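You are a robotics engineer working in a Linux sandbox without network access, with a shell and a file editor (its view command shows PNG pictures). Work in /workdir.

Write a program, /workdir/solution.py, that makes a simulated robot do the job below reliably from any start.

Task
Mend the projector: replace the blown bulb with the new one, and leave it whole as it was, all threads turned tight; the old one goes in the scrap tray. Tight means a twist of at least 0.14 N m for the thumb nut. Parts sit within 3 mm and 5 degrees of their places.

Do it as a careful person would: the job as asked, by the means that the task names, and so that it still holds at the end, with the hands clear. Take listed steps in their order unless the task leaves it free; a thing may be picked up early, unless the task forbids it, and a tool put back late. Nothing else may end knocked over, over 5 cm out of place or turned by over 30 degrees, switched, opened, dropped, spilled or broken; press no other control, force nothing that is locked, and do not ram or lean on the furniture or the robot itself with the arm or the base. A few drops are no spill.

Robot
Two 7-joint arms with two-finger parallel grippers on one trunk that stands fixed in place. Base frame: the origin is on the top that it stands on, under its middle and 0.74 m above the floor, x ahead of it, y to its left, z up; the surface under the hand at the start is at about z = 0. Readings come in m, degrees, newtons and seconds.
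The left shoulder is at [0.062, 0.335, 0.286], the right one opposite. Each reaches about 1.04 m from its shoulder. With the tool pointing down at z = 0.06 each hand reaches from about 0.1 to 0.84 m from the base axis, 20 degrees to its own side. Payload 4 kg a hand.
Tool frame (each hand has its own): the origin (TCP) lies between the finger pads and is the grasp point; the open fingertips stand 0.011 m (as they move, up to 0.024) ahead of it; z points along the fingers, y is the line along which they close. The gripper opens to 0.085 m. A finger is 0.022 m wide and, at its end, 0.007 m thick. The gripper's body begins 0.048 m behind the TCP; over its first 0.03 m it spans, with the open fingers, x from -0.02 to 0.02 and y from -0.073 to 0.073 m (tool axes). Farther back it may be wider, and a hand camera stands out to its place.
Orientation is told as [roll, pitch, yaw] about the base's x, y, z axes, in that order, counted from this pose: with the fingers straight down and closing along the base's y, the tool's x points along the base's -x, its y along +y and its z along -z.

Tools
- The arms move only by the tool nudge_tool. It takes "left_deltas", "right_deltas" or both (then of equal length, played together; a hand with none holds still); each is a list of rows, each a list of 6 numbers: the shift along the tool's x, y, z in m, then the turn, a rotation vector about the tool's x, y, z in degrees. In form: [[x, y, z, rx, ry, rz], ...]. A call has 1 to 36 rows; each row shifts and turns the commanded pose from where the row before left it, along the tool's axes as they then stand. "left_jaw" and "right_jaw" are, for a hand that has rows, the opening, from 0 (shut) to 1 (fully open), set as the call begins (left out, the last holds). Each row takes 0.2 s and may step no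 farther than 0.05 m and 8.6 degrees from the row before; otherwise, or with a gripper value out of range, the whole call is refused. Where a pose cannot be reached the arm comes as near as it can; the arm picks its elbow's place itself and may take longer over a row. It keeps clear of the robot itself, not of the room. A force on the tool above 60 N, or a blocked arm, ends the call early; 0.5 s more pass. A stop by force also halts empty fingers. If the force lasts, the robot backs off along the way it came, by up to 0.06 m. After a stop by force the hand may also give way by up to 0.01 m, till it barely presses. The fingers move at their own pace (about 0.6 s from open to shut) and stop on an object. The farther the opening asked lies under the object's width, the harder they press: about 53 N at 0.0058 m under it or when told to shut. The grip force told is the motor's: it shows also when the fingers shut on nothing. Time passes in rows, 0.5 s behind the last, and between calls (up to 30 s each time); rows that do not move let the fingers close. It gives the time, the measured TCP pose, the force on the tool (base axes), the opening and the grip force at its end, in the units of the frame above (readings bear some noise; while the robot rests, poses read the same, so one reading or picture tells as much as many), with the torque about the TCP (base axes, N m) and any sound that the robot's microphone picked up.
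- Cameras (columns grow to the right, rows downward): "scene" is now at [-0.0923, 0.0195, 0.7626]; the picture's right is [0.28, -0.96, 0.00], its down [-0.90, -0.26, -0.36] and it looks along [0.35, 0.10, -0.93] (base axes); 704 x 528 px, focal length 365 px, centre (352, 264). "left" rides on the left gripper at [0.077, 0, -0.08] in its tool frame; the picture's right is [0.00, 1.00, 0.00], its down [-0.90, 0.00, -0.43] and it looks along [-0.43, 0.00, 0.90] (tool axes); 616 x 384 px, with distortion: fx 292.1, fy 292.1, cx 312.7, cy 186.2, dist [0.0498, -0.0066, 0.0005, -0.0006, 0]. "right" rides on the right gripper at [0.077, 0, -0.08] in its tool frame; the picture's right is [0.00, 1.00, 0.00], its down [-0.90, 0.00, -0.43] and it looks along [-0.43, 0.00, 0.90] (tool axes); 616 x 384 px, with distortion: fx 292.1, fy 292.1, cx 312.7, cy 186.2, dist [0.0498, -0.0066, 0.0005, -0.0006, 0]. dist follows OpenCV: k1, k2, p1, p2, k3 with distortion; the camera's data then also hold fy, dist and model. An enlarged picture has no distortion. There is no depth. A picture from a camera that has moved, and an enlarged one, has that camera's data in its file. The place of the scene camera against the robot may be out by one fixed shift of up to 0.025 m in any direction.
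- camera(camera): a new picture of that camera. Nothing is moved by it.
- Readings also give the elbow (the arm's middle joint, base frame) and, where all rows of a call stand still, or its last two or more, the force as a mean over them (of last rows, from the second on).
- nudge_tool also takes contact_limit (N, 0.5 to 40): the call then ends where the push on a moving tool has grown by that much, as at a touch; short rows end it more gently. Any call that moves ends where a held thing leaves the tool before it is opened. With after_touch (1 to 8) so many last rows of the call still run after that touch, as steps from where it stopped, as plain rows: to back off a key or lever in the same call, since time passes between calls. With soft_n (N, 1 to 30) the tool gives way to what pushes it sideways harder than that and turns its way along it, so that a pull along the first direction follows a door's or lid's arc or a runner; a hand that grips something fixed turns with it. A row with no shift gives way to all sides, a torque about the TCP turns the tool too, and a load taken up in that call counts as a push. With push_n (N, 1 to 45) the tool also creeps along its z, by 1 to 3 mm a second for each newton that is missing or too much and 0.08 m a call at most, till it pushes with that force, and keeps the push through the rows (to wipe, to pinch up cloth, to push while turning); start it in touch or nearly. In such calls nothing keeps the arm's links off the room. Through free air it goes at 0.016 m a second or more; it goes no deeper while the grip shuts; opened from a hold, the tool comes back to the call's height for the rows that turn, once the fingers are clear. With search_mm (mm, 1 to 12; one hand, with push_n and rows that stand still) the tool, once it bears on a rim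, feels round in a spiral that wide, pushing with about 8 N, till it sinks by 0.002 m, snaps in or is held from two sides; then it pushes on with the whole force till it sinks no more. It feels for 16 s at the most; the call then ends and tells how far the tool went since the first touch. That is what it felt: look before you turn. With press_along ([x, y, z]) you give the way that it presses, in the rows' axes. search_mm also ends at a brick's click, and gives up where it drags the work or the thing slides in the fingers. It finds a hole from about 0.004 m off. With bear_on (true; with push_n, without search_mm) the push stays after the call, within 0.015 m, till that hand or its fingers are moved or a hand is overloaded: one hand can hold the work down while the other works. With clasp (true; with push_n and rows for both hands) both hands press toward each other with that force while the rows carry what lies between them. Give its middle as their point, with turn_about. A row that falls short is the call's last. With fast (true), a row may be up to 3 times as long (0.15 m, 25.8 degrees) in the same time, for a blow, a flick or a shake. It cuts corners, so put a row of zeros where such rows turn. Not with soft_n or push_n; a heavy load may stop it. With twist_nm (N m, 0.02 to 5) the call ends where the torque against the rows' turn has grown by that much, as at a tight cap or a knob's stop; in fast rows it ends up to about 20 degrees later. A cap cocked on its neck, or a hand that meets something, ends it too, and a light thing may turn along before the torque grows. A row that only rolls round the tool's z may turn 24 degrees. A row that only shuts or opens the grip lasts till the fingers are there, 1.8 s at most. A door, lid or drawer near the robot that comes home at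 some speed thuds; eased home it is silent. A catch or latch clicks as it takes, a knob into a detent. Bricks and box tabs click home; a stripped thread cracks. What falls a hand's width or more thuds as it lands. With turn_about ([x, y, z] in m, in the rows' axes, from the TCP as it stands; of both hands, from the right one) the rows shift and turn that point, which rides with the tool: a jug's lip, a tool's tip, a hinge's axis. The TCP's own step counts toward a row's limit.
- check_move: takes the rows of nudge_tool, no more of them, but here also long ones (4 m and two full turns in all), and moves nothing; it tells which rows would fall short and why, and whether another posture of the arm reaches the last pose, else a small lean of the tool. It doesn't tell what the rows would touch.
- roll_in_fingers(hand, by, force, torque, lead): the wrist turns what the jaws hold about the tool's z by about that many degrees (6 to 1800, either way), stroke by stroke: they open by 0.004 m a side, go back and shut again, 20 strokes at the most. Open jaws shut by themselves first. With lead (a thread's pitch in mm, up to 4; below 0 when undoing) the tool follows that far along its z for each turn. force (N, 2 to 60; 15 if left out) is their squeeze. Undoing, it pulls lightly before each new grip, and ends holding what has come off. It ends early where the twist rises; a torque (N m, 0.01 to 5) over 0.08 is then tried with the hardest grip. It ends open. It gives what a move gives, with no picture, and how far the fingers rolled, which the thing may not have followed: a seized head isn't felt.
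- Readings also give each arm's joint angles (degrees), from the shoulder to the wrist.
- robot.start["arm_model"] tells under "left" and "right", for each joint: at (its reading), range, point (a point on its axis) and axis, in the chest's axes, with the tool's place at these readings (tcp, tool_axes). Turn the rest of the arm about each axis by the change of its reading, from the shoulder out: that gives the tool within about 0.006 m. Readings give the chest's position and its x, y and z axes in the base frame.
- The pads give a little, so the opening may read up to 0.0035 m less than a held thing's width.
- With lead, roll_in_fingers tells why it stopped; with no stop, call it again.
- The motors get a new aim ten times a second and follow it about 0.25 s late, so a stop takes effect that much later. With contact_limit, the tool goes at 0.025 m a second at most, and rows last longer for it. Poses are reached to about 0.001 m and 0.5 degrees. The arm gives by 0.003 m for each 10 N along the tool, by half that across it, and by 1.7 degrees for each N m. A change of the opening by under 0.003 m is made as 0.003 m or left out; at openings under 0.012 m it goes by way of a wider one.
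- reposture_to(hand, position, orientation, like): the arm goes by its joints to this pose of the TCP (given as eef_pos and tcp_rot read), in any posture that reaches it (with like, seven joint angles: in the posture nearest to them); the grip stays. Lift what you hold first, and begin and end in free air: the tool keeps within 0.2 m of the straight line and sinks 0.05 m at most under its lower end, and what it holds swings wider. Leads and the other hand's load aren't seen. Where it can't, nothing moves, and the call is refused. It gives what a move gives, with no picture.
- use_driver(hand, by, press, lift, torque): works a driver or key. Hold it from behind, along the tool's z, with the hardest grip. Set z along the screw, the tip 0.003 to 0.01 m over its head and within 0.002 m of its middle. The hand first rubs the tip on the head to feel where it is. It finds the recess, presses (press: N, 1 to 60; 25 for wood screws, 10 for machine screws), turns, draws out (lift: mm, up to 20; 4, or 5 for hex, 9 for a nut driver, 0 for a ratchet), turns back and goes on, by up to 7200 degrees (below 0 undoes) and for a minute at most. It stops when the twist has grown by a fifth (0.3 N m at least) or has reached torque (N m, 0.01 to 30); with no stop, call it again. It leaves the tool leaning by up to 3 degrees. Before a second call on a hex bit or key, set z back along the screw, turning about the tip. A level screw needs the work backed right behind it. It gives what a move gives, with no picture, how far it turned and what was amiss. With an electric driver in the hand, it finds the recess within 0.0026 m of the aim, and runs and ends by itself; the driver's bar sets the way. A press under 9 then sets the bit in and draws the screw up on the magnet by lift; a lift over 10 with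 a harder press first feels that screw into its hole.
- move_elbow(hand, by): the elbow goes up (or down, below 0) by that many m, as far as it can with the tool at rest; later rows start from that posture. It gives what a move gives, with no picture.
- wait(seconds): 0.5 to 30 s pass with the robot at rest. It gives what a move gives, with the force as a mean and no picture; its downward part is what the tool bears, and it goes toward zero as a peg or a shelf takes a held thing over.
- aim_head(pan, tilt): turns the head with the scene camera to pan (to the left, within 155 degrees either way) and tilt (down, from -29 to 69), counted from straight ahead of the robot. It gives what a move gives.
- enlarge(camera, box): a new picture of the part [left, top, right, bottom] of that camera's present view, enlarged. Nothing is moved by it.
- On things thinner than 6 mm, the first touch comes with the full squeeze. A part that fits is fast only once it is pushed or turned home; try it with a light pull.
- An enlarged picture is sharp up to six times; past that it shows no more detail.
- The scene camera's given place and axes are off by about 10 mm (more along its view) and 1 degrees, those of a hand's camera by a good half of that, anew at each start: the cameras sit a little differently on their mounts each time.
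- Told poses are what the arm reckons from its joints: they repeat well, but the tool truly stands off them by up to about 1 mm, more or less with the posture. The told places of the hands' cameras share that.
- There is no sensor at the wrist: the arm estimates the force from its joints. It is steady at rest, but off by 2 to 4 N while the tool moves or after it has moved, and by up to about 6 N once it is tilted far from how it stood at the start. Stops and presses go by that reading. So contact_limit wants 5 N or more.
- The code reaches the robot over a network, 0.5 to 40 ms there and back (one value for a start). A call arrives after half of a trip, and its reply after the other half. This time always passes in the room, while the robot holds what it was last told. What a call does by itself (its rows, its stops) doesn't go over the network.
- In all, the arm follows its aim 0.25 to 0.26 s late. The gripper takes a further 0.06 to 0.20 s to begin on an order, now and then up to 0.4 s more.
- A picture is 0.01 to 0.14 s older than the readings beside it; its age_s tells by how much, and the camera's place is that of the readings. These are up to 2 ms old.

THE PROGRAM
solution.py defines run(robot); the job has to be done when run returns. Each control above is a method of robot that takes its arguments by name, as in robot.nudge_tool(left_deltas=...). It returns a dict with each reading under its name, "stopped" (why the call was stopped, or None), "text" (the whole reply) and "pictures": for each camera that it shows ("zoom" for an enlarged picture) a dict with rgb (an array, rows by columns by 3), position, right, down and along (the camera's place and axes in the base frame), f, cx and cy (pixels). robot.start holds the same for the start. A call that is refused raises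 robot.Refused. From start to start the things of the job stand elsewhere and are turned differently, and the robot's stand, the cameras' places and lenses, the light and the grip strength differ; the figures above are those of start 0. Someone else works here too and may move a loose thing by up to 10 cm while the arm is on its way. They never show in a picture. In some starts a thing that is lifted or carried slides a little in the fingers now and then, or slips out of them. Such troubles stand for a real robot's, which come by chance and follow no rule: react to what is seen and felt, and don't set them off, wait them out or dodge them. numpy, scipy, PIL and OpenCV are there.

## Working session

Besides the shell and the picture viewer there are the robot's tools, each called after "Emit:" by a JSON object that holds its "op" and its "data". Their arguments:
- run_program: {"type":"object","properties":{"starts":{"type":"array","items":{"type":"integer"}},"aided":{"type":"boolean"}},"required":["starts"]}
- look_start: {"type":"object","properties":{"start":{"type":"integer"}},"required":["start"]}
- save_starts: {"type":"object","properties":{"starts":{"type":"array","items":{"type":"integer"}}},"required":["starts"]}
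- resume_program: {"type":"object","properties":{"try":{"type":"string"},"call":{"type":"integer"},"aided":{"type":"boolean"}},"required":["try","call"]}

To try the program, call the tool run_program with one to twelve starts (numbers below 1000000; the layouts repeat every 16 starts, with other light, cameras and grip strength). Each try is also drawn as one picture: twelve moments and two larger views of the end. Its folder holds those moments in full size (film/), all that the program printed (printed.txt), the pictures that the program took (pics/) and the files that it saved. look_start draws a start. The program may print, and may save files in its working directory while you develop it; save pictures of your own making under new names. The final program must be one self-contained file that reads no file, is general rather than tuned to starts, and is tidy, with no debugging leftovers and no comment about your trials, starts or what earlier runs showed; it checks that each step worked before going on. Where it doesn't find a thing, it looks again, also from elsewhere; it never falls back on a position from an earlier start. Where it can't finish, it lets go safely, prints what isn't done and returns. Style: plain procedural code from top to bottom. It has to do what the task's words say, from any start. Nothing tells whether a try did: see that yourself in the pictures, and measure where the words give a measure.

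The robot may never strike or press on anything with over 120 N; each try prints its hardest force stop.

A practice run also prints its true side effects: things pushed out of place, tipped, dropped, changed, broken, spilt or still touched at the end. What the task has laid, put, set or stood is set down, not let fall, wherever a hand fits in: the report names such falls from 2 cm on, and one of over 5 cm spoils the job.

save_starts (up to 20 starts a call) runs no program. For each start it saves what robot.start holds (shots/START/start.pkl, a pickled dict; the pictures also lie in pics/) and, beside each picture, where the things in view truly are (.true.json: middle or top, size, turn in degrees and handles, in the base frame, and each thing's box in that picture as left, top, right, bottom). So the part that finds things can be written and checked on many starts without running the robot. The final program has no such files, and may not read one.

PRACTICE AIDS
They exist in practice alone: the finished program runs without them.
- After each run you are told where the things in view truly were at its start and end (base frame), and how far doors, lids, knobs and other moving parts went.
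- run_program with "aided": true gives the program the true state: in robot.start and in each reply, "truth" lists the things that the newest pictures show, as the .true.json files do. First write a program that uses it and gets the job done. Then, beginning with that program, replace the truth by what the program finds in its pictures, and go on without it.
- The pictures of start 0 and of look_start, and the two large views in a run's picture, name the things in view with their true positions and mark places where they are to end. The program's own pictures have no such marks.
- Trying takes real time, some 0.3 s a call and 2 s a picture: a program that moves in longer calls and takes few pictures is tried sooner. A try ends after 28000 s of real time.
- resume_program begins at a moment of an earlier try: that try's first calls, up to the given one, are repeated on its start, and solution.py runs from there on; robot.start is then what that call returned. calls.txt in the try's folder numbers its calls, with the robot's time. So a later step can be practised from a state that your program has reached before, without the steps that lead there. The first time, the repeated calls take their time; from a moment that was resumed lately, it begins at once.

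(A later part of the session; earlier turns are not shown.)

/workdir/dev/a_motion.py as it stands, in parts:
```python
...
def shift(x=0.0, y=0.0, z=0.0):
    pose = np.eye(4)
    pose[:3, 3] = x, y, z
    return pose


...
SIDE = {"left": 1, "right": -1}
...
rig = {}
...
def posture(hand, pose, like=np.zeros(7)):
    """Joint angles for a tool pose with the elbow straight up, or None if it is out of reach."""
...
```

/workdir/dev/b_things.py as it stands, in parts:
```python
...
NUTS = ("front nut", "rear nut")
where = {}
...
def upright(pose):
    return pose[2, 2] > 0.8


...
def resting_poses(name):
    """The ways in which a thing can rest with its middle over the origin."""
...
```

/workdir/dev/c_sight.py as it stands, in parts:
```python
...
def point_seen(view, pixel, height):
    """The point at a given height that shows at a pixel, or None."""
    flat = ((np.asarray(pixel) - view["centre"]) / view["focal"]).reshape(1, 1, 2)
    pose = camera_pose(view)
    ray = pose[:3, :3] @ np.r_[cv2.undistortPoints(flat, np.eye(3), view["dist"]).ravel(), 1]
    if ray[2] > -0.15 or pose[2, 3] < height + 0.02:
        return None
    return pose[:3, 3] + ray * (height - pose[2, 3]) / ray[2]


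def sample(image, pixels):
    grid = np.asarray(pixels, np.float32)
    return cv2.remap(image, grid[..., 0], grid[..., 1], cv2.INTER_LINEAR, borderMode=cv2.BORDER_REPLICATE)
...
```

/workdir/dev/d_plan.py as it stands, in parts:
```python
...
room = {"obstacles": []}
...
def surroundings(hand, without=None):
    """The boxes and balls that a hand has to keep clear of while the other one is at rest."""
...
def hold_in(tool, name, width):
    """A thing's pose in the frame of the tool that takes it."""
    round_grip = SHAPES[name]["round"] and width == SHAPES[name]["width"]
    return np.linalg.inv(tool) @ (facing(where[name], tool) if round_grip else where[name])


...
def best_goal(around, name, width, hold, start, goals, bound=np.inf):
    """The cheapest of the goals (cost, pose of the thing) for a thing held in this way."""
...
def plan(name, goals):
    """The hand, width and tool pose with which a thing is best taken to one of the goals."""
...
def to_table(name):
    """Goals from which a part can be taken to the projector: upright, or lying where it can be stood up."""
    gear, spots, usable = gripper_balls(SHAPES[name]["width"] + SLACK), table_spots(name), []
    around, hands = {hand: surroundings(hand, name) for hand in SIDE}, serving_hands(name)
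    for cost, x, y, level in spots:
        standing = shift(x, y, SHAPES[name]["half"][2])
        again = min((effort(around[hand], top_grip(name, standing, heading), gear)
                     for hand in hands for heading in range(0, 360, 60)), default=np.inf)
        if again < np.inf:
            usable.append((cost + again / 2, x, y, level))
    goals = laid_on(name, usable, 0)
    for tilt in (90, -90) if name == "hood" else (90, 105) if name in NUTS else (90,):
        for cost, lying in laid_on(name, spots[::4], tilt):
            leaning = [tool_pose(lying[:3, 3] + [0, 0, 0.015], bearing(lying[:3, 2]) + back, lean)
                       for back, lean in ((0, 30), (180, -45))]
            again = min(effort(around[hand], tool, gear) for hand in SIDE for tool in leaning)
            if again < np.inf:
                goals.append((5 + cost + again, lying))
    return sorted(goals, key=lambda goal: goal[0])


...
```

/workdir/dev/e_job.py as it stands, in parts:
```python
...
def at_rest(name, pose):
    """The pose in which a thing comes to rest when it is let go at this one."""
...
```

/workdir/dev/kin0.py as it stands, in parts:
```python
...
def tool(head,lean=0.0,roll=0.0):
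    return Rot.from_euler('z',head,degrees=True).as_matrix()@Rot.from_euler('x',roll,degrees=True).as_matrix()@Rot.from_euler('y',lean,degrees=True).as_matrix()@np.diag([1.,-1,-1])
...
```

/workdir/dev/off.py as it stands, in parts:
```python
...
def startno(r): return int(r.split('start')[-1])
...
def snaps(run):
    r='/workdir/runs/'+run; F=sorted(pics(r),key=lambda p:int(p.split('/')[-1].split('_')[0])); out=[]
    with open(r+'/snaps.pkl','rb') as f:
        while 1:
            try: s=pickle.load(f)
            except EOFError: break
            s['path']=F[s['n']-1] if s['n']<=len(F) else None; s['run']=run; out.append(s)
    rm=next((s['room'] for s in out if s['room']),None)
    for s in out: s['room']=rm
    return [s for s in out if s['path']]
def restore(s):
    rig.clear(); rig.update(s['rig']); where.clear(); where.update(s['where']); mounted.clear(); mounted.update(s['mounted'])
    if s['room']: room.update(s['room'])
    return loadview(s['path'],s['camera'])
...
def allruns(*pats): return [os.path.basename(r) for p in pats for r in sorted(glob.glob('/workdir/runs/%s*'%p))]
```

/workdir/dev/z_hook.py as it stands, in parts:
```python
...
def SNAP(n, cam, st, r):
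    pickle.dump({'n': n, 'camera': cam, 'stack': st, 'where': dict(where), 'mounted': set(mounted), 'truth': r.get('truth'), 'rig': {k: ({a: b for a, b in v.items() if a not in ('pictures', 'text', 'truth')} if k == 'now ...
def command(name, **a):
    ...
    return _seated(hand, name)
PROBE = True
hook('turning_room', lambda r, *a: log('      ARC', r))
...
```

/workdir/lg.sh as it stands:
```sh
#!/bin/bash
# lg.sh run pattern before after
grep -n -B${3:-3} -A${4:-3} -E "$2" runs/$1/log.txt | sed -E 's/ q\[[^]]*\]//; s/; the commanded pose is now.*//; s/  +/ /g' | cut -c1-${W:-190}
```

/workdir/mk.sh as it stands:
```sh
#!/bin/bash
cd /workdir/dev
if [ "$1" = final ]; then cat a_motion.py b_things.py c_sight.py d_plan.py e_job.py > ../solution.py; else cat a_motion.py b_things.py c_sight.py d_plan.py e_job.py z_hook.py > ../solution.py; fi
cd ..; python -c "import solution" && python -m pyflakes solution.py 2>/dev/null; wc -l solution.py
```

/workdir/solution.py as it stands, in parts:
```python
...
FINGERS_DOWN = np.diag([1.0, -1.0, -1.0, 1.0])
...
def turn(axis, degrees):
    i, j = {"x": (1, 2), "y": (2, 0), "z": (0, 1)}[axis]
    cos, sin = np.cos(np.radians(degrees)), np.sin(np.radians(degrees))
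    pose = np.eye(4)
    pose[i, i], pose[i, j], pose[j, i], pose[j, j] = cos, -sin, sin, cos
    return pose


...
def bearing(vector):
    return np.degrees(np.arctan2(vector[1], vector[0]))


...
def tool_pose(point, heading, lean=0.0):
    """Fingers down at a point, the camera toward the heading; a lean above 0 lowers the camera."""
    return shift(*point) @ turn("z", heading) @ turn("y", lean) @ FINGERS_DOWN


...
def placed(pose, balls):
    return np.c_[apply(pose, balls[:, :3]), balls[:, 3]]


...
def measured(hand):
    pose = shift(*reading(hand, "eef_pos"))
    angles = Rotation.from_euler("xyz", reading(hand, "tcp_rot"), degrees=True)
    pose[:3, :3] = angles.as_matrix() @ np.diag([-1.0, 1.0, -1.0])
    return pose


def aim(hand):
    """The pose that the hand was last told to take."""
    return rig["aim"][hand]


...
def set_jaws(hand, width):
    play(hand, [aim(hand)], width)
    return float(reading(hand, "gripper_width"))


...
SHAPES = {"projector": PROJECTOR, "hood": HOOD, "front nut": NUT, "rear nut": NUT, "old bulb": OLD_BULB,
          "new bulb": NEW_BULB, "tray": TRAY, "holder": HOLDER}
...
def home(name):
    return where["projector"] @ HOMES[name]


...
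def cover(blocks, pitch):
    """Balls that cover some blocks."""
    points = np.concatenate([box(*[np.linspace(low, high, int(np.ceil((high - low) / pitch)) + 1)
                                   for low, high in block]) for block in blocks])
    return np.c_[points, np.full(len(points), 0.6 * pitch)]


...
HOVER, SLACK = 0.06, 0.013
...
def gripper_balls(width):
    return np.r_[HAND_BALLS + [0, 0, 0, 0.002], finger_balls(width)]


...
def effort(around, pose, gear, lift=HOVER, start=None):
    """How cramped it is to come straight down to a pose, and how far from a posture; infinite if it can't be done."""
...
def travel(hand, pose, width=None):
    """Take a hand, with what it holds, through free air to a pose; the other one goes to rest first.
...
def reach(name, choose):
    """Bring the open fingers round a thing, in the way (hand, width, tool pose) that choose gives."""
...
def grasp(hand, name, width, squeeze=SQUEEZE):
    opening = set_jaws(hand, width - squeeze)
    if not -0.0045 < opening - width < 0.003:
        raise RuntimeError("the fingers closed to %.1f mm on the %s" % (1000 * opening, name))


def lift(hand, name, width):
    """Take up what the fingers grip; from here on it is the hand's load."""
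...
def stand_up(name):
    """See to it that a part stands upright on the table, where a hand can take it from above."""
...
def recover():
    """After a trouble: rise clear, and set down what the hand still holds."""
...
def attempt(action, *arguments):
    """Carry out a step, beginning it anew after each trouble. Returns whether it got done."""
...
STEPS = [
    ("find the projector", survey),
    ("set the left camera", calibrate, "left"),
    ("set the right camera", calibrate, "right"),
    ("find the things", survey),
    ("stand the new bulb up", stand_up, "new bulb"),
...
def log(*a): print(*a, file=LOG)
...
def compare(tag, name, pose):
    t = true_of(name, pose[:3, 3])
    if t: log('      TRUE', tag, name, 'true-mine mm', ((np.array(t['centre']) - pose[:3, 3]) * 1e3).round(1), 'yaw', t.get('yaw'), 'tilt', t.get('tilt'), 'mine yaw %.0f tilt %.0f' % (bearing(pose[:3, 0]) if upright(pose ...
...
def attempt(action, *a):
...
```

```bash
cd /workdir && cat > dev/t30.py <<'E'
for f in ('a_motion','b_things','c_sight','d_plan','e_job','off'): exec(open('/workdir/dev/'+f+'.py').read())
dice=np.random.default_rng(1)
def att(p): return 'z%+.2f x%+.2f y%+.2f'%(p[2,2],p[2,0],p[2,1])
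for run in sys.argv[2:]:
    S=snaps(run); s=[s for s in S if 'measure_projector' in s['stack']][0]; restore(s)
    name=sys.argv[1]; rig['failed postures']={h:[] for h in SIDE}
    p0=where[name][:3,3].copy()
    R=resting_poses(name)
    rests=[R[1],R[5]] if name!='hood' else [R[24+2],R[48+3],R[72+5],R[72+14]]
    for rest in rests:
        where[name]=shift(p0[0],p0[1],0)@rest; line_='%s %s'%(run[9:],att(rest))
        for stage in range(4):
            t=time.time()
            try:
                goals=to_table(name); hand,w,tool=plan(name,goals)
            except NoWay as e: line_+=' NOWAY'; break
            hold=hold_in(tool,name,w)
            c,goal=best_goal(surroundings(hand,name),name,w,hold,posture(hand,tool),goals)
            T2=goal@np.linalg.inv(hold)
            line_+=' -> [%s w%.0f lean %.0f/%.0f c%.1f %.0fs] %s'%(hand[0],w*1e3,np.degrees(np.arccos(-tool[2,2])),np.degrees(np.arccos(-T2[2,2])),c,time.time()-t,att(goal))
            where[name]=at_rest(name,goal) if name!='hood' else goal
            if upright(goal): break
        print(line_)
E
(python dev/t30.py "rear nut" 019_start65 019_start70 019_start72 > /tmp/a.txt 2>&1 &) ; python dev/t30.py hood 019_start65 019_start70 019_start72; sleep 5; cat /tmp/a.txt
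```

```text
Traceback (most recent call last):
  File "/workdir/dev/t30.py", line 15, in <module>
    goals=to_table(name); hand,w,tool=plan(name,goals)
  File "<string>", line 346, in to_table
  File "<string>", line 329, in table_spots
KeyError: 'free'Traceback (most recent call last):
  File "/workdir/dev/t30.py", line 15, in <module>
    goals=to_table(name); hand,w,tool=plan(name,goals)
  File "<string>", line 346, in to_table
  File "<string>", line 329, in table_spots
KeyError: 'free'
```

```bash
cd /workdir && python - <<'E'
import re
s=open('dev/z_hook.py').read()
s=s.replace("""'room': dict(room) if st.endswith('calibrate>look') and not TRUTH.setdefault('room', []) and not TRUTH['room'].append(1) else None""","""'room': dict(room) if 'free' in room and room['free'] is not TRUTH.get('room') and not TRUTH.update(room=room['free']) else None""").replace("PROBE = True","PROBE = False")
open('dev/z_hook.py','w').write(s)
s=open('dev/off.py').read()
s=s.replace("""    rm=next((s['room'] for s in out if s['room']),None)
    for s in out: s['room']=rm""","""    rm=next((s['room'] for s in out if s['room']),None)
    if rm is None and not run.startswith('018'):
        rm=next((x[0]['room'] for r2 in allruns('018') if startno(r2)%16==startno(run)%16 for x in [snaps(r2)]),None)
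    for s in out: rm=s['room']=s['room'] or rm""")
open('dev/off.py','w').write(s)
E
ls runs | grep 018 | tr '\n' ' '
(python dev/t30.py "rear nut" 019_start65 019_start70 019_start72 > /tmp/a.txt 2>&1 &) ; python dev/t30.py hood 019_start65 019_start70 019_start72; sleep 5; cat /tmp/a.txt
```

```text
018_start48 018_start49 018_start52 018_start55 018_start56 018_start57 018_start58 018_start59 018_start60 018_start61 018_start62 018_start63 65 z+0.00 x-1.00 y+0.00 -> [l w54 lean 30/60 c2.8 3s] z+1.00 x+0.00 y+0.00
65 z-1.00 x-0.00 y+0.00 -> [r w54 lean 15/75 c7.2 2s] z+0.00 x+1.00 y+0.00 -> [l w54 lean 30/60 c2.4 3s] z+1.00 x+0.00 y+0.00
65 z+0.00 x+0.00 y+1.00 -> [l w70 lean 30/60 c7.0 2s] z+0.00 x+1.00 y+0.00 -> [l w54 lean 30/60 c2.8 2s] z+1.00 x+0.00 y+0.00
65 z+0.00 x+0.00 y+1.00 -> [r w70 lean 15/75 c7.3 2s] z+0.00 x+1.00 y+0.00 -> [l w54 lean 30/60 c2.8 2s] z+1.00 x+0.00 y+0.00
70 z+0.00 x-1.00 y+0.00 -> [l w54 lean 15/75 c3.4 2s] z+1.00 x+0.00 y+0.00
70 z-1.00 x-0.00 y+0.00 -> [r w54 lean 45/45 c7.6 2s] z+0.00 x+1.00 y+0.00 -> [l w54 lean 30/60 c3.0 2s] z+1.00 x+0.00 y+0.00
70 z+0.00 x+0.00 y+1.00 -> [l w70 lean 30/60 c7.4 2s] z+0.00 x+1.00 y+0.00 -> [l w54 lean 30/60 c3.4 2s] z+1.00 x+0.00 y+0.00
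70 z+0.00 x+0.00 y+1.00 -> [r w70 lean 30/60 c7.4 1s] z+0.00 x+1.00 y+0.00 -> [l w54 lean 30/60 c3.0 2s] z+1.00 x+0.00 y+0.00
72 z+0.00 x-1.00 y+0.00 -> [r w54 lean 0/0 c7.9 2s] z+0.00 x-1.00 y+0.00 -> [l w54 lean 30/60 c2.5 2s] z+1.00 x+0.00 y+0.00
72 z-1.00 x-0.00 y+0.00 -> [r w54 lean 15/75 c7.2 2s] z+0.00 x-1.00 y+0.00 -> [l w54 lean 15/75 c3.7 2s] z+1.00 x+0.00 y+0.00
72 z+0.00 x+0.00 y+1.00 -> [r w70 lean 15/75 c7.1 2s] z+0.00 x+1.00 y+0.00 -> [l w54 lean 15/75 c3.4 2s] z+1.00 x+0.00 y+0.00
72 z+0.00 x+0.00 y+1.00 NOWAY
65 z-1.00 x-0.00 y+0.00 NOWAY
65 z+0.00 x-1.00 y+0.00 -> [l w22 lean 0/15 c6.9 3s] z-0.26 x-0.97 y+0.00 -> [r w22 lean 30/60 c2.3 3s] z+1.00 x+0.00 y+0.00
70 z-1.00 x-0.00 y+0.00 NOWAY
70 z+0.00 x-1.00 y+0.00 -> [l w22 lean 30/60 c2.4 5s] z+1.00 x+0.00 y+0.00
72 z-1.00 x-0.00 y+0.00 NOWAY
72 z+0.00 x-1.00 y+0.00 -> [r w22 lean 30/60 c2.6 4s] z+1.00 x+0.00 y+0.00
```

```bash
cd /workdir && python - <<'E'
s=open('dev/d_plan.py').read()
s=s.replace("(90, 105) if name in NUTS","(-90, -105) if name in NUTS").replace("goals.append((5 + cost + again, lying))","goals.append((abs(tilt) / 18 + cost + again, lying))")
open('dev/d_plan.py','w').write(s)
s=open('dev/c_sight.py').read()
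s=s.replace("return None\n\n\n\n\ndef attitude_seen","return None\n\n\ndef attitude_seen")
open('dev/c_sight.py','w').write(s)
E
python dev/t30.py "rear nut" 019_start65 019_start70 019_start72
```

```text
65 z-1.00 x-0.00 y+0.00 -> [r w22 lean 15/60 c8.8 2s] z-0.26 x+0.97 y+0.00 -> [l w22 lean 30/60 c3.3 2s] z+1.00 x+0.00 y+0.00
65 z+0.00 x-1.00 y+0.00 -> [r w22 lean 0/0 c6.6 2s] z+0.00 x+1.00 y+0.00 -> [r w22 lean 30/60 c2.3 3s] z+1.00 x+0.00 y+0.00
70 z-1.00 x-0.00 y+0.00 -> [l w22 lean 15/60 c8.7 3s] z-0.26 x+0.97 y+0.00 -> [l w22 lean 30/60 c2.2 5s] z+1.00 x+0.00 y+0.00
70 z+0.00 x-1.00 y+0.00 -> [l w22 lean 30/60 c2.4 5s] z+1.00 x+0.00 y+0.00
72 z-1.00 x-0.00 y+0.00 -> [r w22 lean 15/60 c7.9 3s] z-0.26 x+0.97 y+0.00 -> [l w22 lean 30/60 c2.7 3s] z+1.00 x+0.00 y+0.00
72 z+0.00 x-1.00 y+0.00 -> [r w22 lean 30/60 c2.6 4s] z+1.00 x+0.00 y+0.00
```

```bash
cd /workdir && cat > dev/z_drop.py <<'E'


DICE = np.random.default_rng()
def att(p): return 'z%+.2f x%+.2f y%+.2f yaw %.0f' % (p[2, 2], p[2, 0], p[2, 1], bearing(p[:3, 0]) if abs(p[2, 0]) < .7 else bearing(p[:3, 2]))
_ex = examine
def examine(name):
    try: _ex(name)
    finally:
        if name in where: log('      EXAMINED', name, att(where[name])); compare('examined', name, where[name])
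def drop(name):
    stand_up(name)
    hand, width = reach(name, lambda: plan(name, to_table(name)))
    grasp(hand, name, width); lift(hand, name, width)
    around = surroundings(hand, name); gear = np.r_[gripper_balls(width + SLACK), placed(rig['load']['hold'], cover(SHAPES[name]['blocks'], 0.025))]
    for _ in range(200):
        if name == 'hood':
            p = aim(hand)[:3, 3] + np.r_[DICE.uniform(-.03, .03, 2), DICE.uniform(-0.04, 0.03)]
            pose = shift(*p) @ turn('z', DICE.uniform(0, 360)) @ turn('y', DICE.uniform(20, 70)) @ turn('z', DICE.uniform(0, 360)) @ FINGERS_DOWN
        else:
            a = DICE.uniform(0, 1); p = home(name)[:3, 3] * a + (1 - a) * aim(hand)[:3, 3] * [1, 1, 0] + [0, 0, DICE.uniform(.03, .08)]
            pose = tool_pose(p, DICE.uniform(0, 360), DICE.uniform(-25, 25))
        if effort(around, pose, gear, 0) < 3: break
    travel(hand, pose)
    log('DROP', name, pose[:3, 3].round(3))
    rig['load'] = None; set_jaws(hand, width + SLACK); rig['last seen'][name] = measured(hand)
    recover()
def drop_once(name):
    try: drop(name)
    except (RuntimeError, rig['robot'].Refused) as e:
        log('!!! TROUBLE in drop', e); attempt(recover)
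def drops(name, n): return [('drop', drop_once, name), ('stand', clear_away, name), ('stand', stand_up, name)] * n
STEPS[7:8] = drops('front nut', 2) + drops('rear nut', 1) + STEPS[7:8] + drops('hood', 2)
E
./mk.sh && cat dev/z_drop.py >> solution.py && python -c "import solution" && cp -r dev dev_bak3
```

```text
1860 solution.py
```

Emit:
{"op": "run_program", "data": {"starts": [80,81,83,87,88,90,77,75], "aided": true}}

```text
start 80: the program ran to its end; ended at 565 s after 245 calls; force stops 0; side effects: none; picture: runs/020_start80/film.png
truly, at the start (base frame, m): lamp hood middle [0.15, -0.035, 0.113], turned -90.0 degrees; new bulb middle [0.045, -0.24, 0.013], turned 155.0 degrees; thumb nut middle [0.13, 0.01, 0.155], turned -90.0 degrees; thumb nut middle [0.17, -0.08, 0.155], turned -90.0 degrees; proj scrap top [0.249, 0.281, 0.004], turned -81.0 degrees; leaflet middle [0.405, -0.067, 0.133], turned -97.0 degrees; slide projector middle [0.15, 0.014, 0.08], turned -90.0 degrees; scrap tray middle [0.249, 0.281, 0.014], turned -81.0 degrees; bulb holder middle [0.14, -0.245, 0.009], turned -90.0 degrees
truly, at the end (base frame, m): lamp hood middle [0.15, -0.035, 0.113], turned -90.0 degrees; new bulb middle [0.421, -0.409, 0.03], turned -109.0 degrees; thumb nut middle [0.238, -0.05, 0.011], turned 42.0 degrees; thumb nut middle [0.33, -0.379, 0.008], turned 95.0 degrees; proj scrap top [0.249, 0.281, 0.004], turned -81.0 degrees; slide projector middle [0.15, 0.014, 0.08], turned -90.0 degrees; scrap tray middle [0.249, 0.281, 0.014], turned -81.0 degrees; leaflet middle [0.405, -0.067, 0.133], turned -97.0 degrees
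 ~~~^^^^^^
  File "solution.py", line 1277, in examine
    tours[hand] += [poses[np.argmin(costs)]] * (min(costs) < 6)
                   ~~~~~~~~~~~~~~~~~~~~~~~~~~^~~~~~~~~~~~~~~~~~
TypeError: can't multiply sequence by non-int of type 'numpy.bool'

start 81: the program ran to its end; ended at 523 s after 259 calls; force stops 0; side effects: none; picture: runs/020_start81/film.png
truly, at the start (base frame, m): lamp hood middle [0.15, 0.135, 0.113], turned 90.0 degrees; new bulb middle [0.283, 0.121, 0.013], turned -54.0 degrees; thumb nut middle [0.17, 0.09, 0.155], turned 90.0 degrees; thumb nut middle [0.13, 0.18, 0.155], turned 90.0 degrees; proj scrap top [0.161, -0.178, 0.004], turned 95.0 degrees; slide projector middle [0.15, 0.086, 0.08], turned 90.0 degrees; scrap tray middle [0.161, -0.178, 0.014], turned 95.0 degrees
truly, at the end (base frame, m): lamp hood middle [0.15, 0.135, 0.113], turned 90.0 degrees; new bulb middle [0.301, 0.009, 0.03], turned 5.0 degrees; thumb nut middle [0.275, 0.1, 0.008], turned -47.0 degrees; thumb nut middle [0.301, 0.189, 0.008], turned 46.0 degrees; proj scrap top [0.161, -0.178, 0.004], turned 95.0 degrees; slide projector middle [0.15, 0.086, 0.08], turned 90.0 degrees; bulb holder middle [0.16, 0.345, 0.009], turned 90.0 degrees; scrap tray middle [0.161, -0.178, 0.014], turned 95.0 degrees
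 ~~~^^^^^^
  File "solution.py", line 1277, in examine
    tours[hand] += [poses[np.argmin(costs)]] * (min(costs) < 6)
                   ~~~~~~~~~~~~~~~~~~~~~~~~~~^~~~~~~~~~~~~~~~~~
TypeError: can't multiply sequence by non-int of type 'numpy.bool'

start 83: the program ran to its end; ended at 484 s after 227 calls; force stops 0; side effects: proj nut on the floor; picture: runs/020_start83/film.png
truly, at the start (base frame, m): lamp hood middle [0.15, -0.035, 0.113], turned -90.0 degrees; new bulb middle [0.234, -0.215, 0.013], turned -104.0 degrees; thumb nut middle [0.13, 0.01, 0.155], turned -90.0 degrees; thumb nut middle [0.17, -0.08, 0.155], turned -90.0 degrees; proj scrap top [0.276, 0.303, 0.004], turned -79.0 degrees; leaflet middle [0.431, -0.133, 0.133], turned -103.0 degrees
truly, at the end (base frame, m): lamp hood middle [0.15, -0.035, 0.113], turned -90.0 degrees; new bulb middle [0.48, 0.311, 0.03], turned -127.0 degrees; thumb nut middle [0.3, 0.159, 0.008], turned -120.0 degrees; proj scrap top [0.276, 0.303, 0.004], turned -79.0 degrees; bulb holder middle [0.14, -0.245, 0.009], turned -90.0 degrees; leaflet middle [0.431, -0.133, 0.133], turned -103.0 degrees
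Trouble: the right hand stopped: stopped (right hand): the held thing left the tool; the commanded pose is now the measured one
 ~~~^^^^^^
  File "solution.py", line 1277, in examine
    tours[hand] += [poses[np.argmin(costs)]] * (min(costs) < 6)
                   ~~~~~~~~~~~~~~~~~~~~~~~~~~^~~~~~~~~~~~~~~~~~
TypeError: can't multiply sequence by non-int of type 'numpy.bool'

start 87: the program ran to its end; ended at 485 s after 220 calls; force stops 0; side effects: none; picture: runs/020_start87/film.png
truly, at the start (base frame, m): lamp hood middle [0.2, -0.015, 0.113], turned 90.0 degrees; new bulb middle [0.109, 0.146, 0.013], turned 90.0 degrees; thumb nut middle [0.22, -0.06, 0.155], turned 90.0 degrees; thumb nut middle [0.18, 0.03, 0.155], turned 90.0 degrees; proj scrap top [0.272, -0.321, 0.004], turned 96.0 degrees; slide projector middle [0.2, -0.064, 0.08], turned 90.0 degrees; bulb holder middle [0.21, 0.195, 0.009], turned 90.0 degrees; scrap tray middle [0.272, -0.321, 0.014], turned 96.0 degrees
truly, at the end (base frame, m): lamp hood middle [0.2, -0.015, 0.113], turned 90.0 degrees; new bulb middle [0.329, 0.161, 0.03], turned -55.0 degrees; thumb nut middle [0.272, -0.042, 0.089], turned -171.0 degrees; thumb nut middle [0.359, 0.07, 0.008], turned 7.0 degrees; proj scrap top [0.272, -0.321, 0.004], turned 96.0 degrees; slide projector middle [0.2, -0.064, 0.08], turned 90.0 degrees; bulb holder middle [0.21, 0.195, 0.009], turned 90.0 degrees; scrap tray middle [0.272, -0.321, 0.014], turned 96.0 degrees
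 ~~~^^^^^^
  File "solution.py", line 1277, in examine
    tours[hand] += [poses[np.argmin(costs)]] * (min(costs) < 6)
                   ~~~~~~~~~~~~~~~~~~~~~~~~~~^~~~~~~~~~~~~~~~~~
TypeError: can't multiply sequence by non-int of type 'numpy.bool'

start 88: the program ran to its end; ended at 465 s after 228 calls; force stops 0; side effects: none; picture: runs/020_start88/film.png
truly, at the start (base frame, m): lamp hood middle [0.2, 0.185, 0.113], turned 90.0 degrees; new bulb middle [0.319, 0.08, 0.013], turned -147.0 degrees; thumb nut middle [0.22, 0.14, 0.155], turned 90.0 degrees; thumb nut middle [0.18, 0.23, 0.155], turned 90.0 degrees; proj scrap top [0.23, -0.156, 0.004], turned 116.0 degrees; slide projector middle [0.2, 0.136, 0.08], turned 90.0 degrees; scrap tray middle [0.23, -0.156, 0.014], turned 116.0 degrees; bulb holder middle [0.21, 0.395, 0.009], turned 90.0 degrees
truly, at the end (base frame, m): lamp hood middle [0.2, 0.185, 0.113], turned 90.0 degrees; new bulb middle [0.33, -0.05, 0.03], turned 40.0 degrees; thumb nut middle [0.297, 0.267, 0.011], turned -70.0 degrees; thumb nut middle [0.36, 0.129, 0.008], turned -128.0 degrees; proj scrap top [0.23, -0.156, 0.004], turned 116.0 degrees; slide projector middle [0.2, 0.136, 0.08], turned 90.0 degrees; bulb holder middle [0.21, 0.395, 0.009], turned 90.0 degrees; scrap tray middle [0.23, -0.156, 0.014], turned 116.0 degrees; leaflet middle [-0.13, 0.281, 0.133], turned 98.0 degrees
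 ~~~^^^^^^
  File "solution.py", line 1277, in examine
    tours[hand] += [poses[np.argmin(costs)]] * (min(costs) < 6)
                   ~~~~~~~~~~~~~~~~~~~~~~~~~~^~~~~~~~~~~~~~~~~~
TypeError: can't multiply sequence by non-int of type 'numpy.bool'

start 90: the program ran to its end; ended at 502 s after 228 calls; force stops 0; side effects: none; picture: runs/020_start90/film.png
truly, at the start (base frame, m): lamp hood middle [0.2, 0.135, 0.113], turned 90.0 degrees; new bulb middle [0.071, 0.206, 0.013], turned -44.0 degrees; thumb nut middle [0.22, 0.09, 0.155], turned 90.0 degrees; thumb nut middle [0.18, 0.18, 0.155], turned 90.0 degrees; proj scrap top [0.125, -0.179, 0.004], turned 117.0 degrees; slide projector middle [0.2, 0.086, 0.08], turned 90.0 degrees
truly, at the end (base frame, m): lamp hood middle [0.2, 0.135, 0.113], turned 90.0 degrees; new bulb middle [0.328, -0.14, 0.03], turned 51.0 degrees; thumb nut middle [0.31, 0.089, 0.01], turned -147.0 degrees; thumb nut middle [0.359, 0.189, 0.008], turned 98.0 degrees; proj scrap top [0.125, -0.179, 0.004], turned 117.0 degrees; slide projector middle [0.2, 0.086, 0.08], turned 90.0 degrees; bulb holder middle [0.21, 0.345, 0.009], turned 90.0 degrees; scrap tray middle [0.125, -0.179, 0.014], turned 117.0 degrees
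 ~~~^^^^^^
  File "solution.py", line 1277, in examine
    tours[hand] += [poses[np.argmin(costs)]] * (min(costs) < 6)
                   ~~~~~~~~~~~~~~~~~~~~~~~~~~^~~~~~~~~~~~~~~~~~
TypeError: can't multiply sequence by non-int of type 'numpy.bool'

start 77: the program ran to its end; ended at 633 s after 301 calls; force stops 0; side effects: proj nut on the floor; picture: runs/020_start77/film.png
truly, at the start (base frame, m): lamp hood middle [0.2, 0.185, 0.113], turned 90.0 degrees; new bulb middle [0.295, 0.493, 0.013], turned -49.0 degrees; thumb nut middle [0.22, 0.14, 0.155], turned 90.0 degrees; thumb nut middle [0.18, 0.23, 0.155], turned 90.0 degrees; proj scrap top [0.198, -0.143, 0.004], turned 103.0 degrees; slide projector middle [0.2, 0.136, 0.08], turned 90.0 degrees; bulb holder middle [0.21, 0.395, 0.009], turned 90.0 degrees
truly, at the end (base frame, m): lamp hood middle [0.2, 0.185, 0.113], turned 90.0 degrees; new bulb middle [0.33, -0.05, 0.03], turned 40.0 degrees; thumb nut middle [0.36, 0.22, 0.008], turned 85.0 degrees; proj scrap top [0.198, -0.143, 0.004], turned 103.0 degrees
 ~~~^^^^^^
  File "solution.py", line 1277, in examine
    tours[hand] += [poses[np.argmin(costs)]] * (min(costs) < 6)
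                   ~~~~~~~~~~~~~~~~~~~~~~~~~~^~~~~~~~~~~~~~~~~~
TypeError: can't multiply sequence by non-int of type 'numpy.bool'

start 75: the program ran to its end; ended at 530 s after 253 calls; force stops 0; side effects: none; picture: runs/020_start75/film.png
truly, at the start (base frame, m): lamp hood middle [0.15, 0.135, 0.113], turned 90.0 degrees; new bulb middle [0.019, 0.174, 0.013], turned 103.0 degrees; thumb nut middle [0.17, 0.09, 0.155], turned 90.0 degrees; thumb nut middle [0.13, 0.18, 0.155], turned 90.0 degrees; proj scrap top [0.085, -0.185, 0.004], turned 96.0 degrees
truly, at the end (base frame, m): lamp hood middle [0.15, 0.135, 0.113], turned 90.0 degrees; new bulb middle [0.3, 0.31, 0.03], turned -67.0 degrees; thumb nut middle [0.293, 0.102, 0.011], turned -84.0 degrees; thumb nut middle [0.3, 0.189, 0.008], turned 47.0 degrees; proj scrap top [0.085, -0.185, 0.004], turned 96.0 degrees; slide projector middle [0.15, 0.086, 0.08], turned 90.0 degrees; bulb holder middle [0.16, 0.345, 0.009], turned 90.0 degrees; scrap tray middle [0.085, -0.185, 0.014], turned 96.0 degrees
 ~~~^^^^^^
  File "solution.py", line 1277, in examine
    tours[hand] += [poses[np.argmin(costs)]] * (min(costs) < 6)
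                   ~~~~~~~~~~~~~~~~~~~~~~~~~~^~~~~~~~~~~~~~~~~~
TypeError: can't multiply sequence by non-int of type 'numpy.bool'
```

```bash
cd /workdir && W=200 ./lg.sh 020_start83 TROUBLE 12 6; grep -n "DROP" runs/020_start*/log.txt; W=170 ./lg.sh 020_start77 "DROP" 1 3
```

```text
272- 439.9 take_nut_off>spin r [170.5, -80.1, 179.9] [0.0, -0.1, -13.4] F[3, -2, 0] M-0.17 w21.7 g51 
273- 444.5 take_nut_off>wind_back>spin r [169.7, -80.3, 179.9] [0.0, -0.1, 146.1] F[0, 0, -1] M-0.05 w30.4 g0 
274- 445.2 take_nut_off>wind_back>true_up r [169.8, -80.3, 179.8] [0.0, -0.1, 146.4] F[0, 0, -1] M-0.03 w30.4 g0 
275- 446.3 take_nut_off>grasp>set_jaws r [170.0, -80.1, 179.9] [0.0, -0.1, 146.4] F[1, 1, 0] M-0.03 w22.0 g51 
276- 450.2 take_nut_off>spin r [169.7, -80.0, 180.3] [-0.1, -0.1, -13.6] F[-1, 0, 1] M-0.01 w22.0 g51 
277- 450.9 take_nut_off>comes_off r [169.7, -80.3, 182.6] [0.0, 0.0, -13.9] F[0, 1, 0] M-0.02 w22.0 g51 
278- 451.6 take_nut_off>comes_off r [169.7, -80.0, 180.5] [-0.1, 0.0, -13.9] F[0, 0, 1] M-0.03 w22.0 g51 
279- 454.5 take_nut_off>lift r [169.7, -80.2, 240.2] [0.0, -0.1, -13.9] F[-1, 0, -1] M-0.25 w22.0 g50 
280- 466.1 take_nut_off>set_on_table>bring>travel r [210.8, 100.4, 476.3] [5.7, 43.4, -65.1] F[0, 0, -2] M-0.21 w22.0 g50 
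281- 469.6 take_nut_off>set_on_table>bring>travel r [338.0, -88.9, 380.3] [-16.4, 10.2, -138.3] F[0, 1, 0] M0.04 w22.0 g51 
282- 473.1 take_nut_off>set_on_table>bring>travel r [354.2, -321.4, 337.1] [9.1, -5.7, 151.1] F[-1, -1, 0] M0.11 w22.0 g51 
283- 476.2 take_nut_off>set_on_table>bring>travel r [283.8, -495.0, 353.3] [22.9, 22.3, 93.0] F[0, 0, 1] M-0.01 w0.0 g41 STOP stopped (right hand): the held thing left the tool
284:!!! TROUBLE the right hand stopped: stopped (right hand): the held thing left the tool
285- 477.7 recover r [283.8, -494.6, 353.4] [22.8, 22.2, 93.1] F[0, 0, 1] M0.01 w0.0 g41 heard: thud, thud
286- 478.8 recover>set_jaws r [283.8, -494.6, 353.4] [22.8, 22.2, 93.1] F[0, 0, 1] M0.00 w12.7 g0 
287- 479.5 recover r [283.8, -494.6, 353.4] [22.8, 22.2, 93.1] F[0, 0, 1] M-0.02 w12.7 g0 
288- pic 45 camera right take_nut_off>clear_away>find>viewpoints>look
289- pic 46 enlarge right take_nut_off>clear_away>find>seek>look_closer
290- pic 47 enlarge right take_nut_off>clear_away>find>seek>look_closer
runs/020_start75/log.txt:319:DROP front nut [0.278 0.099 0.061]
runs/020_start80/log.txt:311:DROP front nut [0.243 0.128 0.145]
runs/020_start81/log.txt:327:DROP front nut [0.267 0.098 0.108]
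runs/020_start87/log.txt:286:DROP front nut [ 0.275 -0.056  0.151]
runs/020_start88/log.txt:288:DROP front nut [0.273 0.182 0.141]
runs/020_start90/log.txt:294:DROP front nut [0.298 0.078 0.13 ]
```

View /workdir/runs/020_start83/film.png

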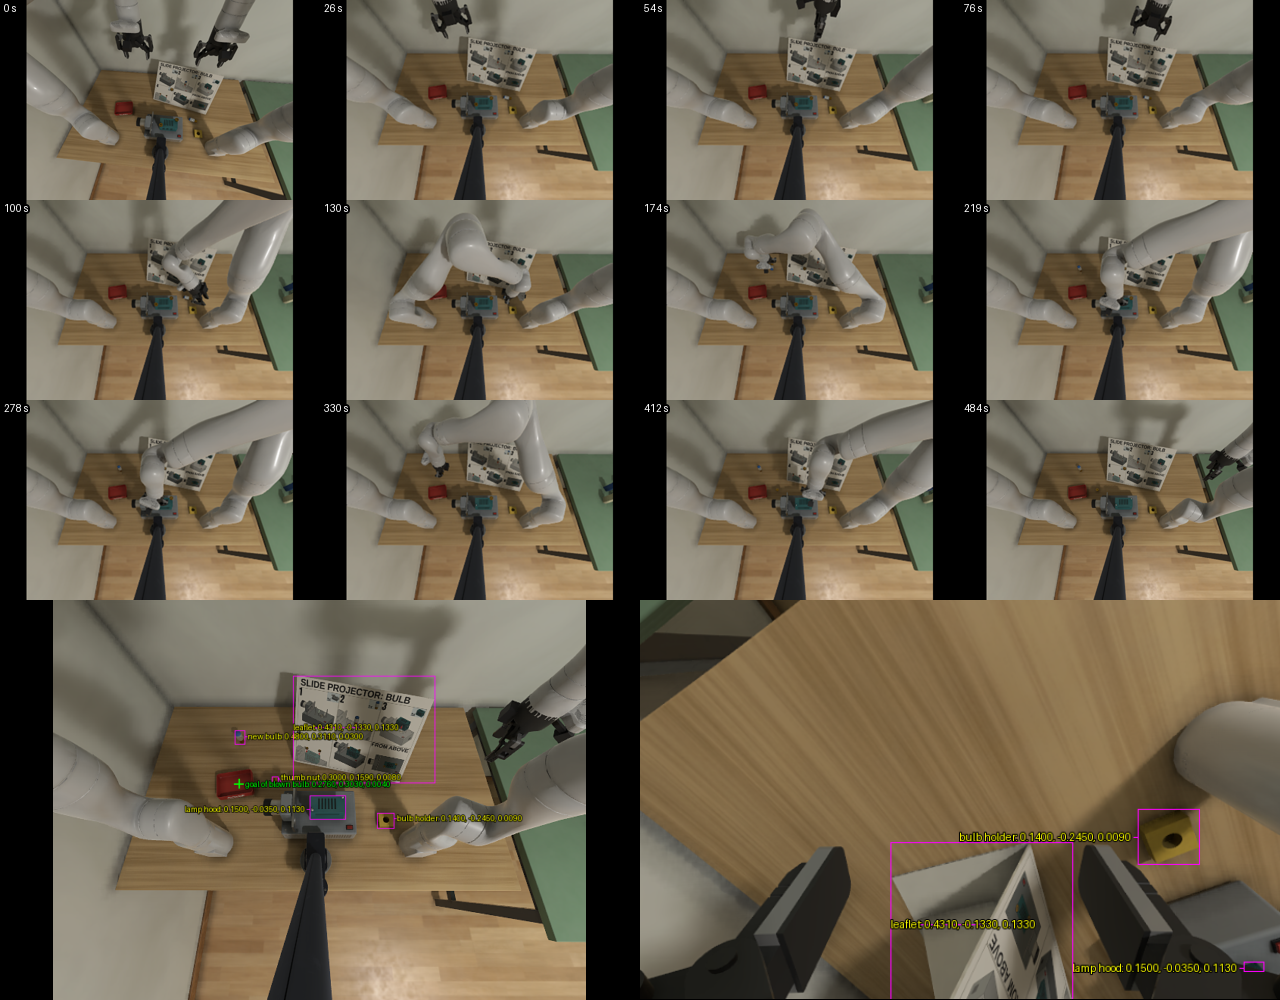

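```bash
cd /workdir && cat > dev/t31.py <<'E'
import re,glob,sys,numpy as np
for r in sorted(sum((glob.glob('/workdir/runs/%s*'%p) for p in sys.argv[1:]),[]),key=lambda r:int(r.split('start')[-1])%16):
    out=[];cur=None;step='';prev=None
    for l in open(r+'/log.txt'):
        if l.startswith('=== STEP'): step=l.split()[2][:4]+':'+''.join(w[0] for w in l.split()[3:])
        m=re.match(r'\s*([\d.]+) (\S+) ([lr]) \[([^\]]*)\]',l)
        if not m: continue
        t,st,h,p=float(m[1]),m[2],m[3],np.array(eval(m[4]))
        if 'bring>travel' in st:
            if cur is None: cur=[step,h,prev[0],[prev[1]],'']
            cur[3].append(p); tl=t
        elif cur:
            P=np.array(cur[3]); out.append('%s %s z%.0f L%.0f%s'%(cur[0],cur[1],P[:,2].max()/10,np.linalg.norm(np.diff(P,axis=0),axis=1).sum()/10,cur[4])); cur=None
        if 'left the tool' in l: 
            if cur: cur[4]=' SLIP@z%.0f'%(p[2]/10)
            else: out.append('SLIP(%s z%.0f)'%(st.split('>')[-1],p[2]/10))
        prev=(t,p)
    n=int(r.split('start')[-1]); print(n,n%16,' | '.join(out))
E
python dev/t31.py 019 020
```

```text
64 0 
80 0 stan:nb l z19 L49 | stan:nb r z13 L19 | take:fn r z24 L62 | take:rn r z43 L125
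65 1 stan:nb r z15 L32 | stan:nb l z11 L35 | take:fn l z24 L32 | take:rn r z24 L32 | clea:h r z29 L30 | scra:ob r z33 L68 | put_:nb r z25 L30 | put_:h r z28 L28 | scre:fn r z26 L35 | scre:rn r z23 L36
81 1 stan:nb r z11 L26 | stan:nb l z11 L39 | take:fn l z29 L30 | take:rn r z24 L32
66 2 stan:nb l z14 L42 | take:fn l z24 L43 | take:rn r z24 L32 | clea:h r z29 L30 | scra:ob l z30 L53 | put_:nb r z24 L45 | put_:h r z28 L28 | scre:fn r z26 L26 | scre:rn r z23 L36
67 3 stan:nb l z39 L103 | stan:nb r z17 L37 | take:fn r z24 L44 | take:rn r z24 L48 | clea:h l z34 L75 | scra:ob r z24 L42 | put_:nb l z29 L91 | put_:h l z38 L105 | scre:fn l z34 L50 | scre:rn l z9 L3 SLIP@z9 | scre:rn l z9 L3 | scre:rn l z9 L11 | scre:rn l z9 L4 | scre:rn l z35 L88 | scre:rn l z25 L39 | scre:rn l z33 L53 | SLIP(lift z22) | scre:rn r z27 L88 | scre:rn l z36 L94 | scre:rn l z25 L40 | scre:rn l z26 L40 | scre:rn r z27 L46 | scre:rn l z12 L18 | scre:rn l z36 L83 | reco: l z25 L39
83 3 stan:nb l z29 L101 | stan:nb r z18 L41 | take:fn r z24 L46 | take:rn r z48 L97 SLIP@z35
68 4 stan:nb l z29 L66 | stan:nb r z19 L39 | take:fn r z24 L46 | take:rn r z24 L38 | clea:h r z49 L105 | scra:ob r z33 L62 | put_:nb l z27 L77 | put_:h r z59 L120 | scre:fn r z23 L43 | scre:rn r z23 L38
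70 6 stan:nb l z11 L16 | stan:nb l z17 L26 | take:fn l z27 L37 | take:rn l z32 L46 | clea:h l z46 L88 | scra:ob l z34 L56 | put_:nb r z26 L92 | put_:h l z36 L69 | scre:fn l z26 L35 | scre:rn l z26 L40
71 7 stan:nb r z15 L28 | stan:nb r z20 L47 | take:fn r z24 L34 | take:rn r z24 L35 | clea:h r z28 L30 | scra:ob r z29 L64 | put_:nb l z27 L55 | put_:h l z32 L40 | scre:fn l z26 L27 | scre:fn l z25 L14 SLIP@z17 | scre:fn l z23 L22 | scre:rn l z26 L30
87 7 stan:nb r z13 L32 | stan:nb r z14 L12 | take:fn r z27 L30 | take:rn r z24 L35
72 8 stan:nb l z16 L28 | take:fn l z27 L33 | take:rn r z24 L48 | clea:h r z27 L76 | scra:ob r z29 L68 | put_:nb r z29 L48 | put_:h r z30 L69 | scre:fn r z26 L27 | scre:rn r z24 L42
88 8 stan:nb l z16 L28 | take:fn l z27 L35 | take:rn r z24 L43
73 9 SLIP(lift z5) | stan:nb l z11 L22 | stan:nb l z11 L47 | take:fn l z27 L33 | take:rn r z24 L43 | clea:h r z29 L39 | scra:ob r z29 L69 | put_:nb r z29 L45 | put_:h r z29 L33 | scre:fn r z20 L12 SLIP@z20 | scre:fn r z12 L18
74 10 stan:nb r z37 L89 | stan:nb r z16 L71 | take:fn r z24 L32 | take:rn r z26 L32 | clea:h r z30 L38 | scra:ob l z32 L83 | put_:nb l z25 L49 | put_:h l z26 L42 | scre:fn l z26 L28 | scre:rn r z26 L35
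90 10 stan:nb r z37 L75 | stan:nb l z14 L52 | take:fn l z24 L25 | take:rn l z24 L25
75 11 stan:nb r z27 L62 | stan:nb r z19 L53 | take:fn r z28 L29 | take:rn r z24 L28
76 12 stan:nb l z13 L23 | stan:nb r z14 L35 | take:fn r z28 L47 | take:rn r z24 L39 | clea:h r z32 L67 | scra:ob r z32 L54 | put_:nb r z26 L60 | put_:h r z28 L56 | scre:fn l z26 L34 | scre:rn l z23 L32
77 13 stan:nb l z13 L66 | take:fn l z24 L27 | take:rn r z24 L37 | SLIP(travel z12)
78 14 stan:nb l z14 L15 | take:fn l z24 L44 | take:rn r z29 L45 | clea:h l z28 L60 | scra:ob r z26 L63 | put_:nb r z25 L30 | SLIP(lift z14) | put_:h l z37 L57 | scre:fn r z26 L26 | scre:rn r z25 L47
```

```bash
cd /workdir && W=170 ./lg.sh 020_start77 "left the tool" 5 4 | head -14; grep -h "left the tool" runs/01[4-8]*/log.txt | grep -v TROUBLE | cut -c1-110; for n in 75 80 81 87 88 90; do grep -A30 DROP runs/020_start$n/log.txt | grep -E "DROP|TRUE seek" | head -2 | cut -c1-150; done
```

```text
273- TRUE sight front nut true-mine mm [-1.3 -0.6 0.5] yaw 134.0 tilt 0 mine yaw -140 tilt 0
274- 453.4 drop_once>drop>reach>true_up r [361.4, 70.5, 85.9] [0.1, 0.2, -135.3] F[-1, 1, 3] M0.06 w34.8 g0 
275- 456.3 drop_once>drop>reach>feel_down r [361.2, 70.4, 25.9] [0.1, 0.2, -135.2] F[0, 0, 2] M0.21 w34.5 g0 
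276- 457.4 drop_once>drop>grasp>set_jaws r [361.1, 70.5, 25.6] [0.1, 0.2, -135.3] F[0, 0, 2] M0.20 w22.0 g34 
277- 460.4 drop_once>drop>lift r [361.1, 70.9, 85.8] [0.1, 0.2, -135.2] F[0, 0, 0] M0.01 w22.0 g35 
278: 470.2 drop_once>drop>travel r [364.0, 105.8, 118.5] [7.8, 0.9, -78.9] F[0, 1, 2] M0.01 w15.9 g0 STOP stopped (right hand): the held thing left the tool
279:!!! TROUBLE in drop the right hand stopped: stopped (right hand): the held thing left the tool
280-=== STEP recover
281- 471.7 recover r [364.1, 105.7, 118.4] [7.8, 0.9, -78.9] F[0, 1, 2] M0.01 w15.9 g0 heard: thud, thud
282- 474.6 recover r [363.5, 105.2, 178.6] [7.8, 0.9, -78.9] F[0, 0, 0] M-0.04 w15.9 g0 
283-=== STEP clear_away front nut
 509.7 take_hood_off>pick_up>lift l [148.3, -35.5, 216.3] [-0.3, -0.1, 89.6] F[1, -1, -1] M-0.02 w47.5 g0 q[74
1001.6 recover>set_on_table>bring>travel l [81.3, -166.9, 172.2] [-0.1, 0.3, -10.2] F[-2, 0, 0] M-0.08 w48.3 g
DROP front nut [0.278 0.099 0.061]
      TRUE seek front nut true-mine mm [ 0.4  0.7 -0. ] yaw -84.0 tilt 90 mine yaw -173 tilt 90
DROP front nut [0.243 0.128 0.145]
      TRUE seek front nut true-mine mm [ 1.5  1.5 -0. ] yaw 42.0 tilt 90 mine yaw -2 tilt 90
DROP front nut [0.267 0.098 0.108]
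      TRUE seek front nut true-mine mm [1.3 0.3 0.5] yaw -47.0 tilt 180 mine yaw -180 tilt 180
DROP front nut [ 0.275 -0.056  0.151]
      TRUE seek front nut true-mine mm [-1.4 -1.2  0. ] yaw -171.0 tilt 90 mine yaw 93 tilt 90
DROP front nut [0.273 0.182 0.141]
      TRUE seek front nut true-mine mm [ 0.3  0.2 -0. ] yaw -70.0 tilt 90 mine yaw 17 tilt 90
DROP front nut [0.298 0.078 0.13 ]
      TRUE seek front nut true-mine mm [-4.  -0.1  2.5] yaw -147.0 tilt 44 mine yaw -180 tilt 180
```

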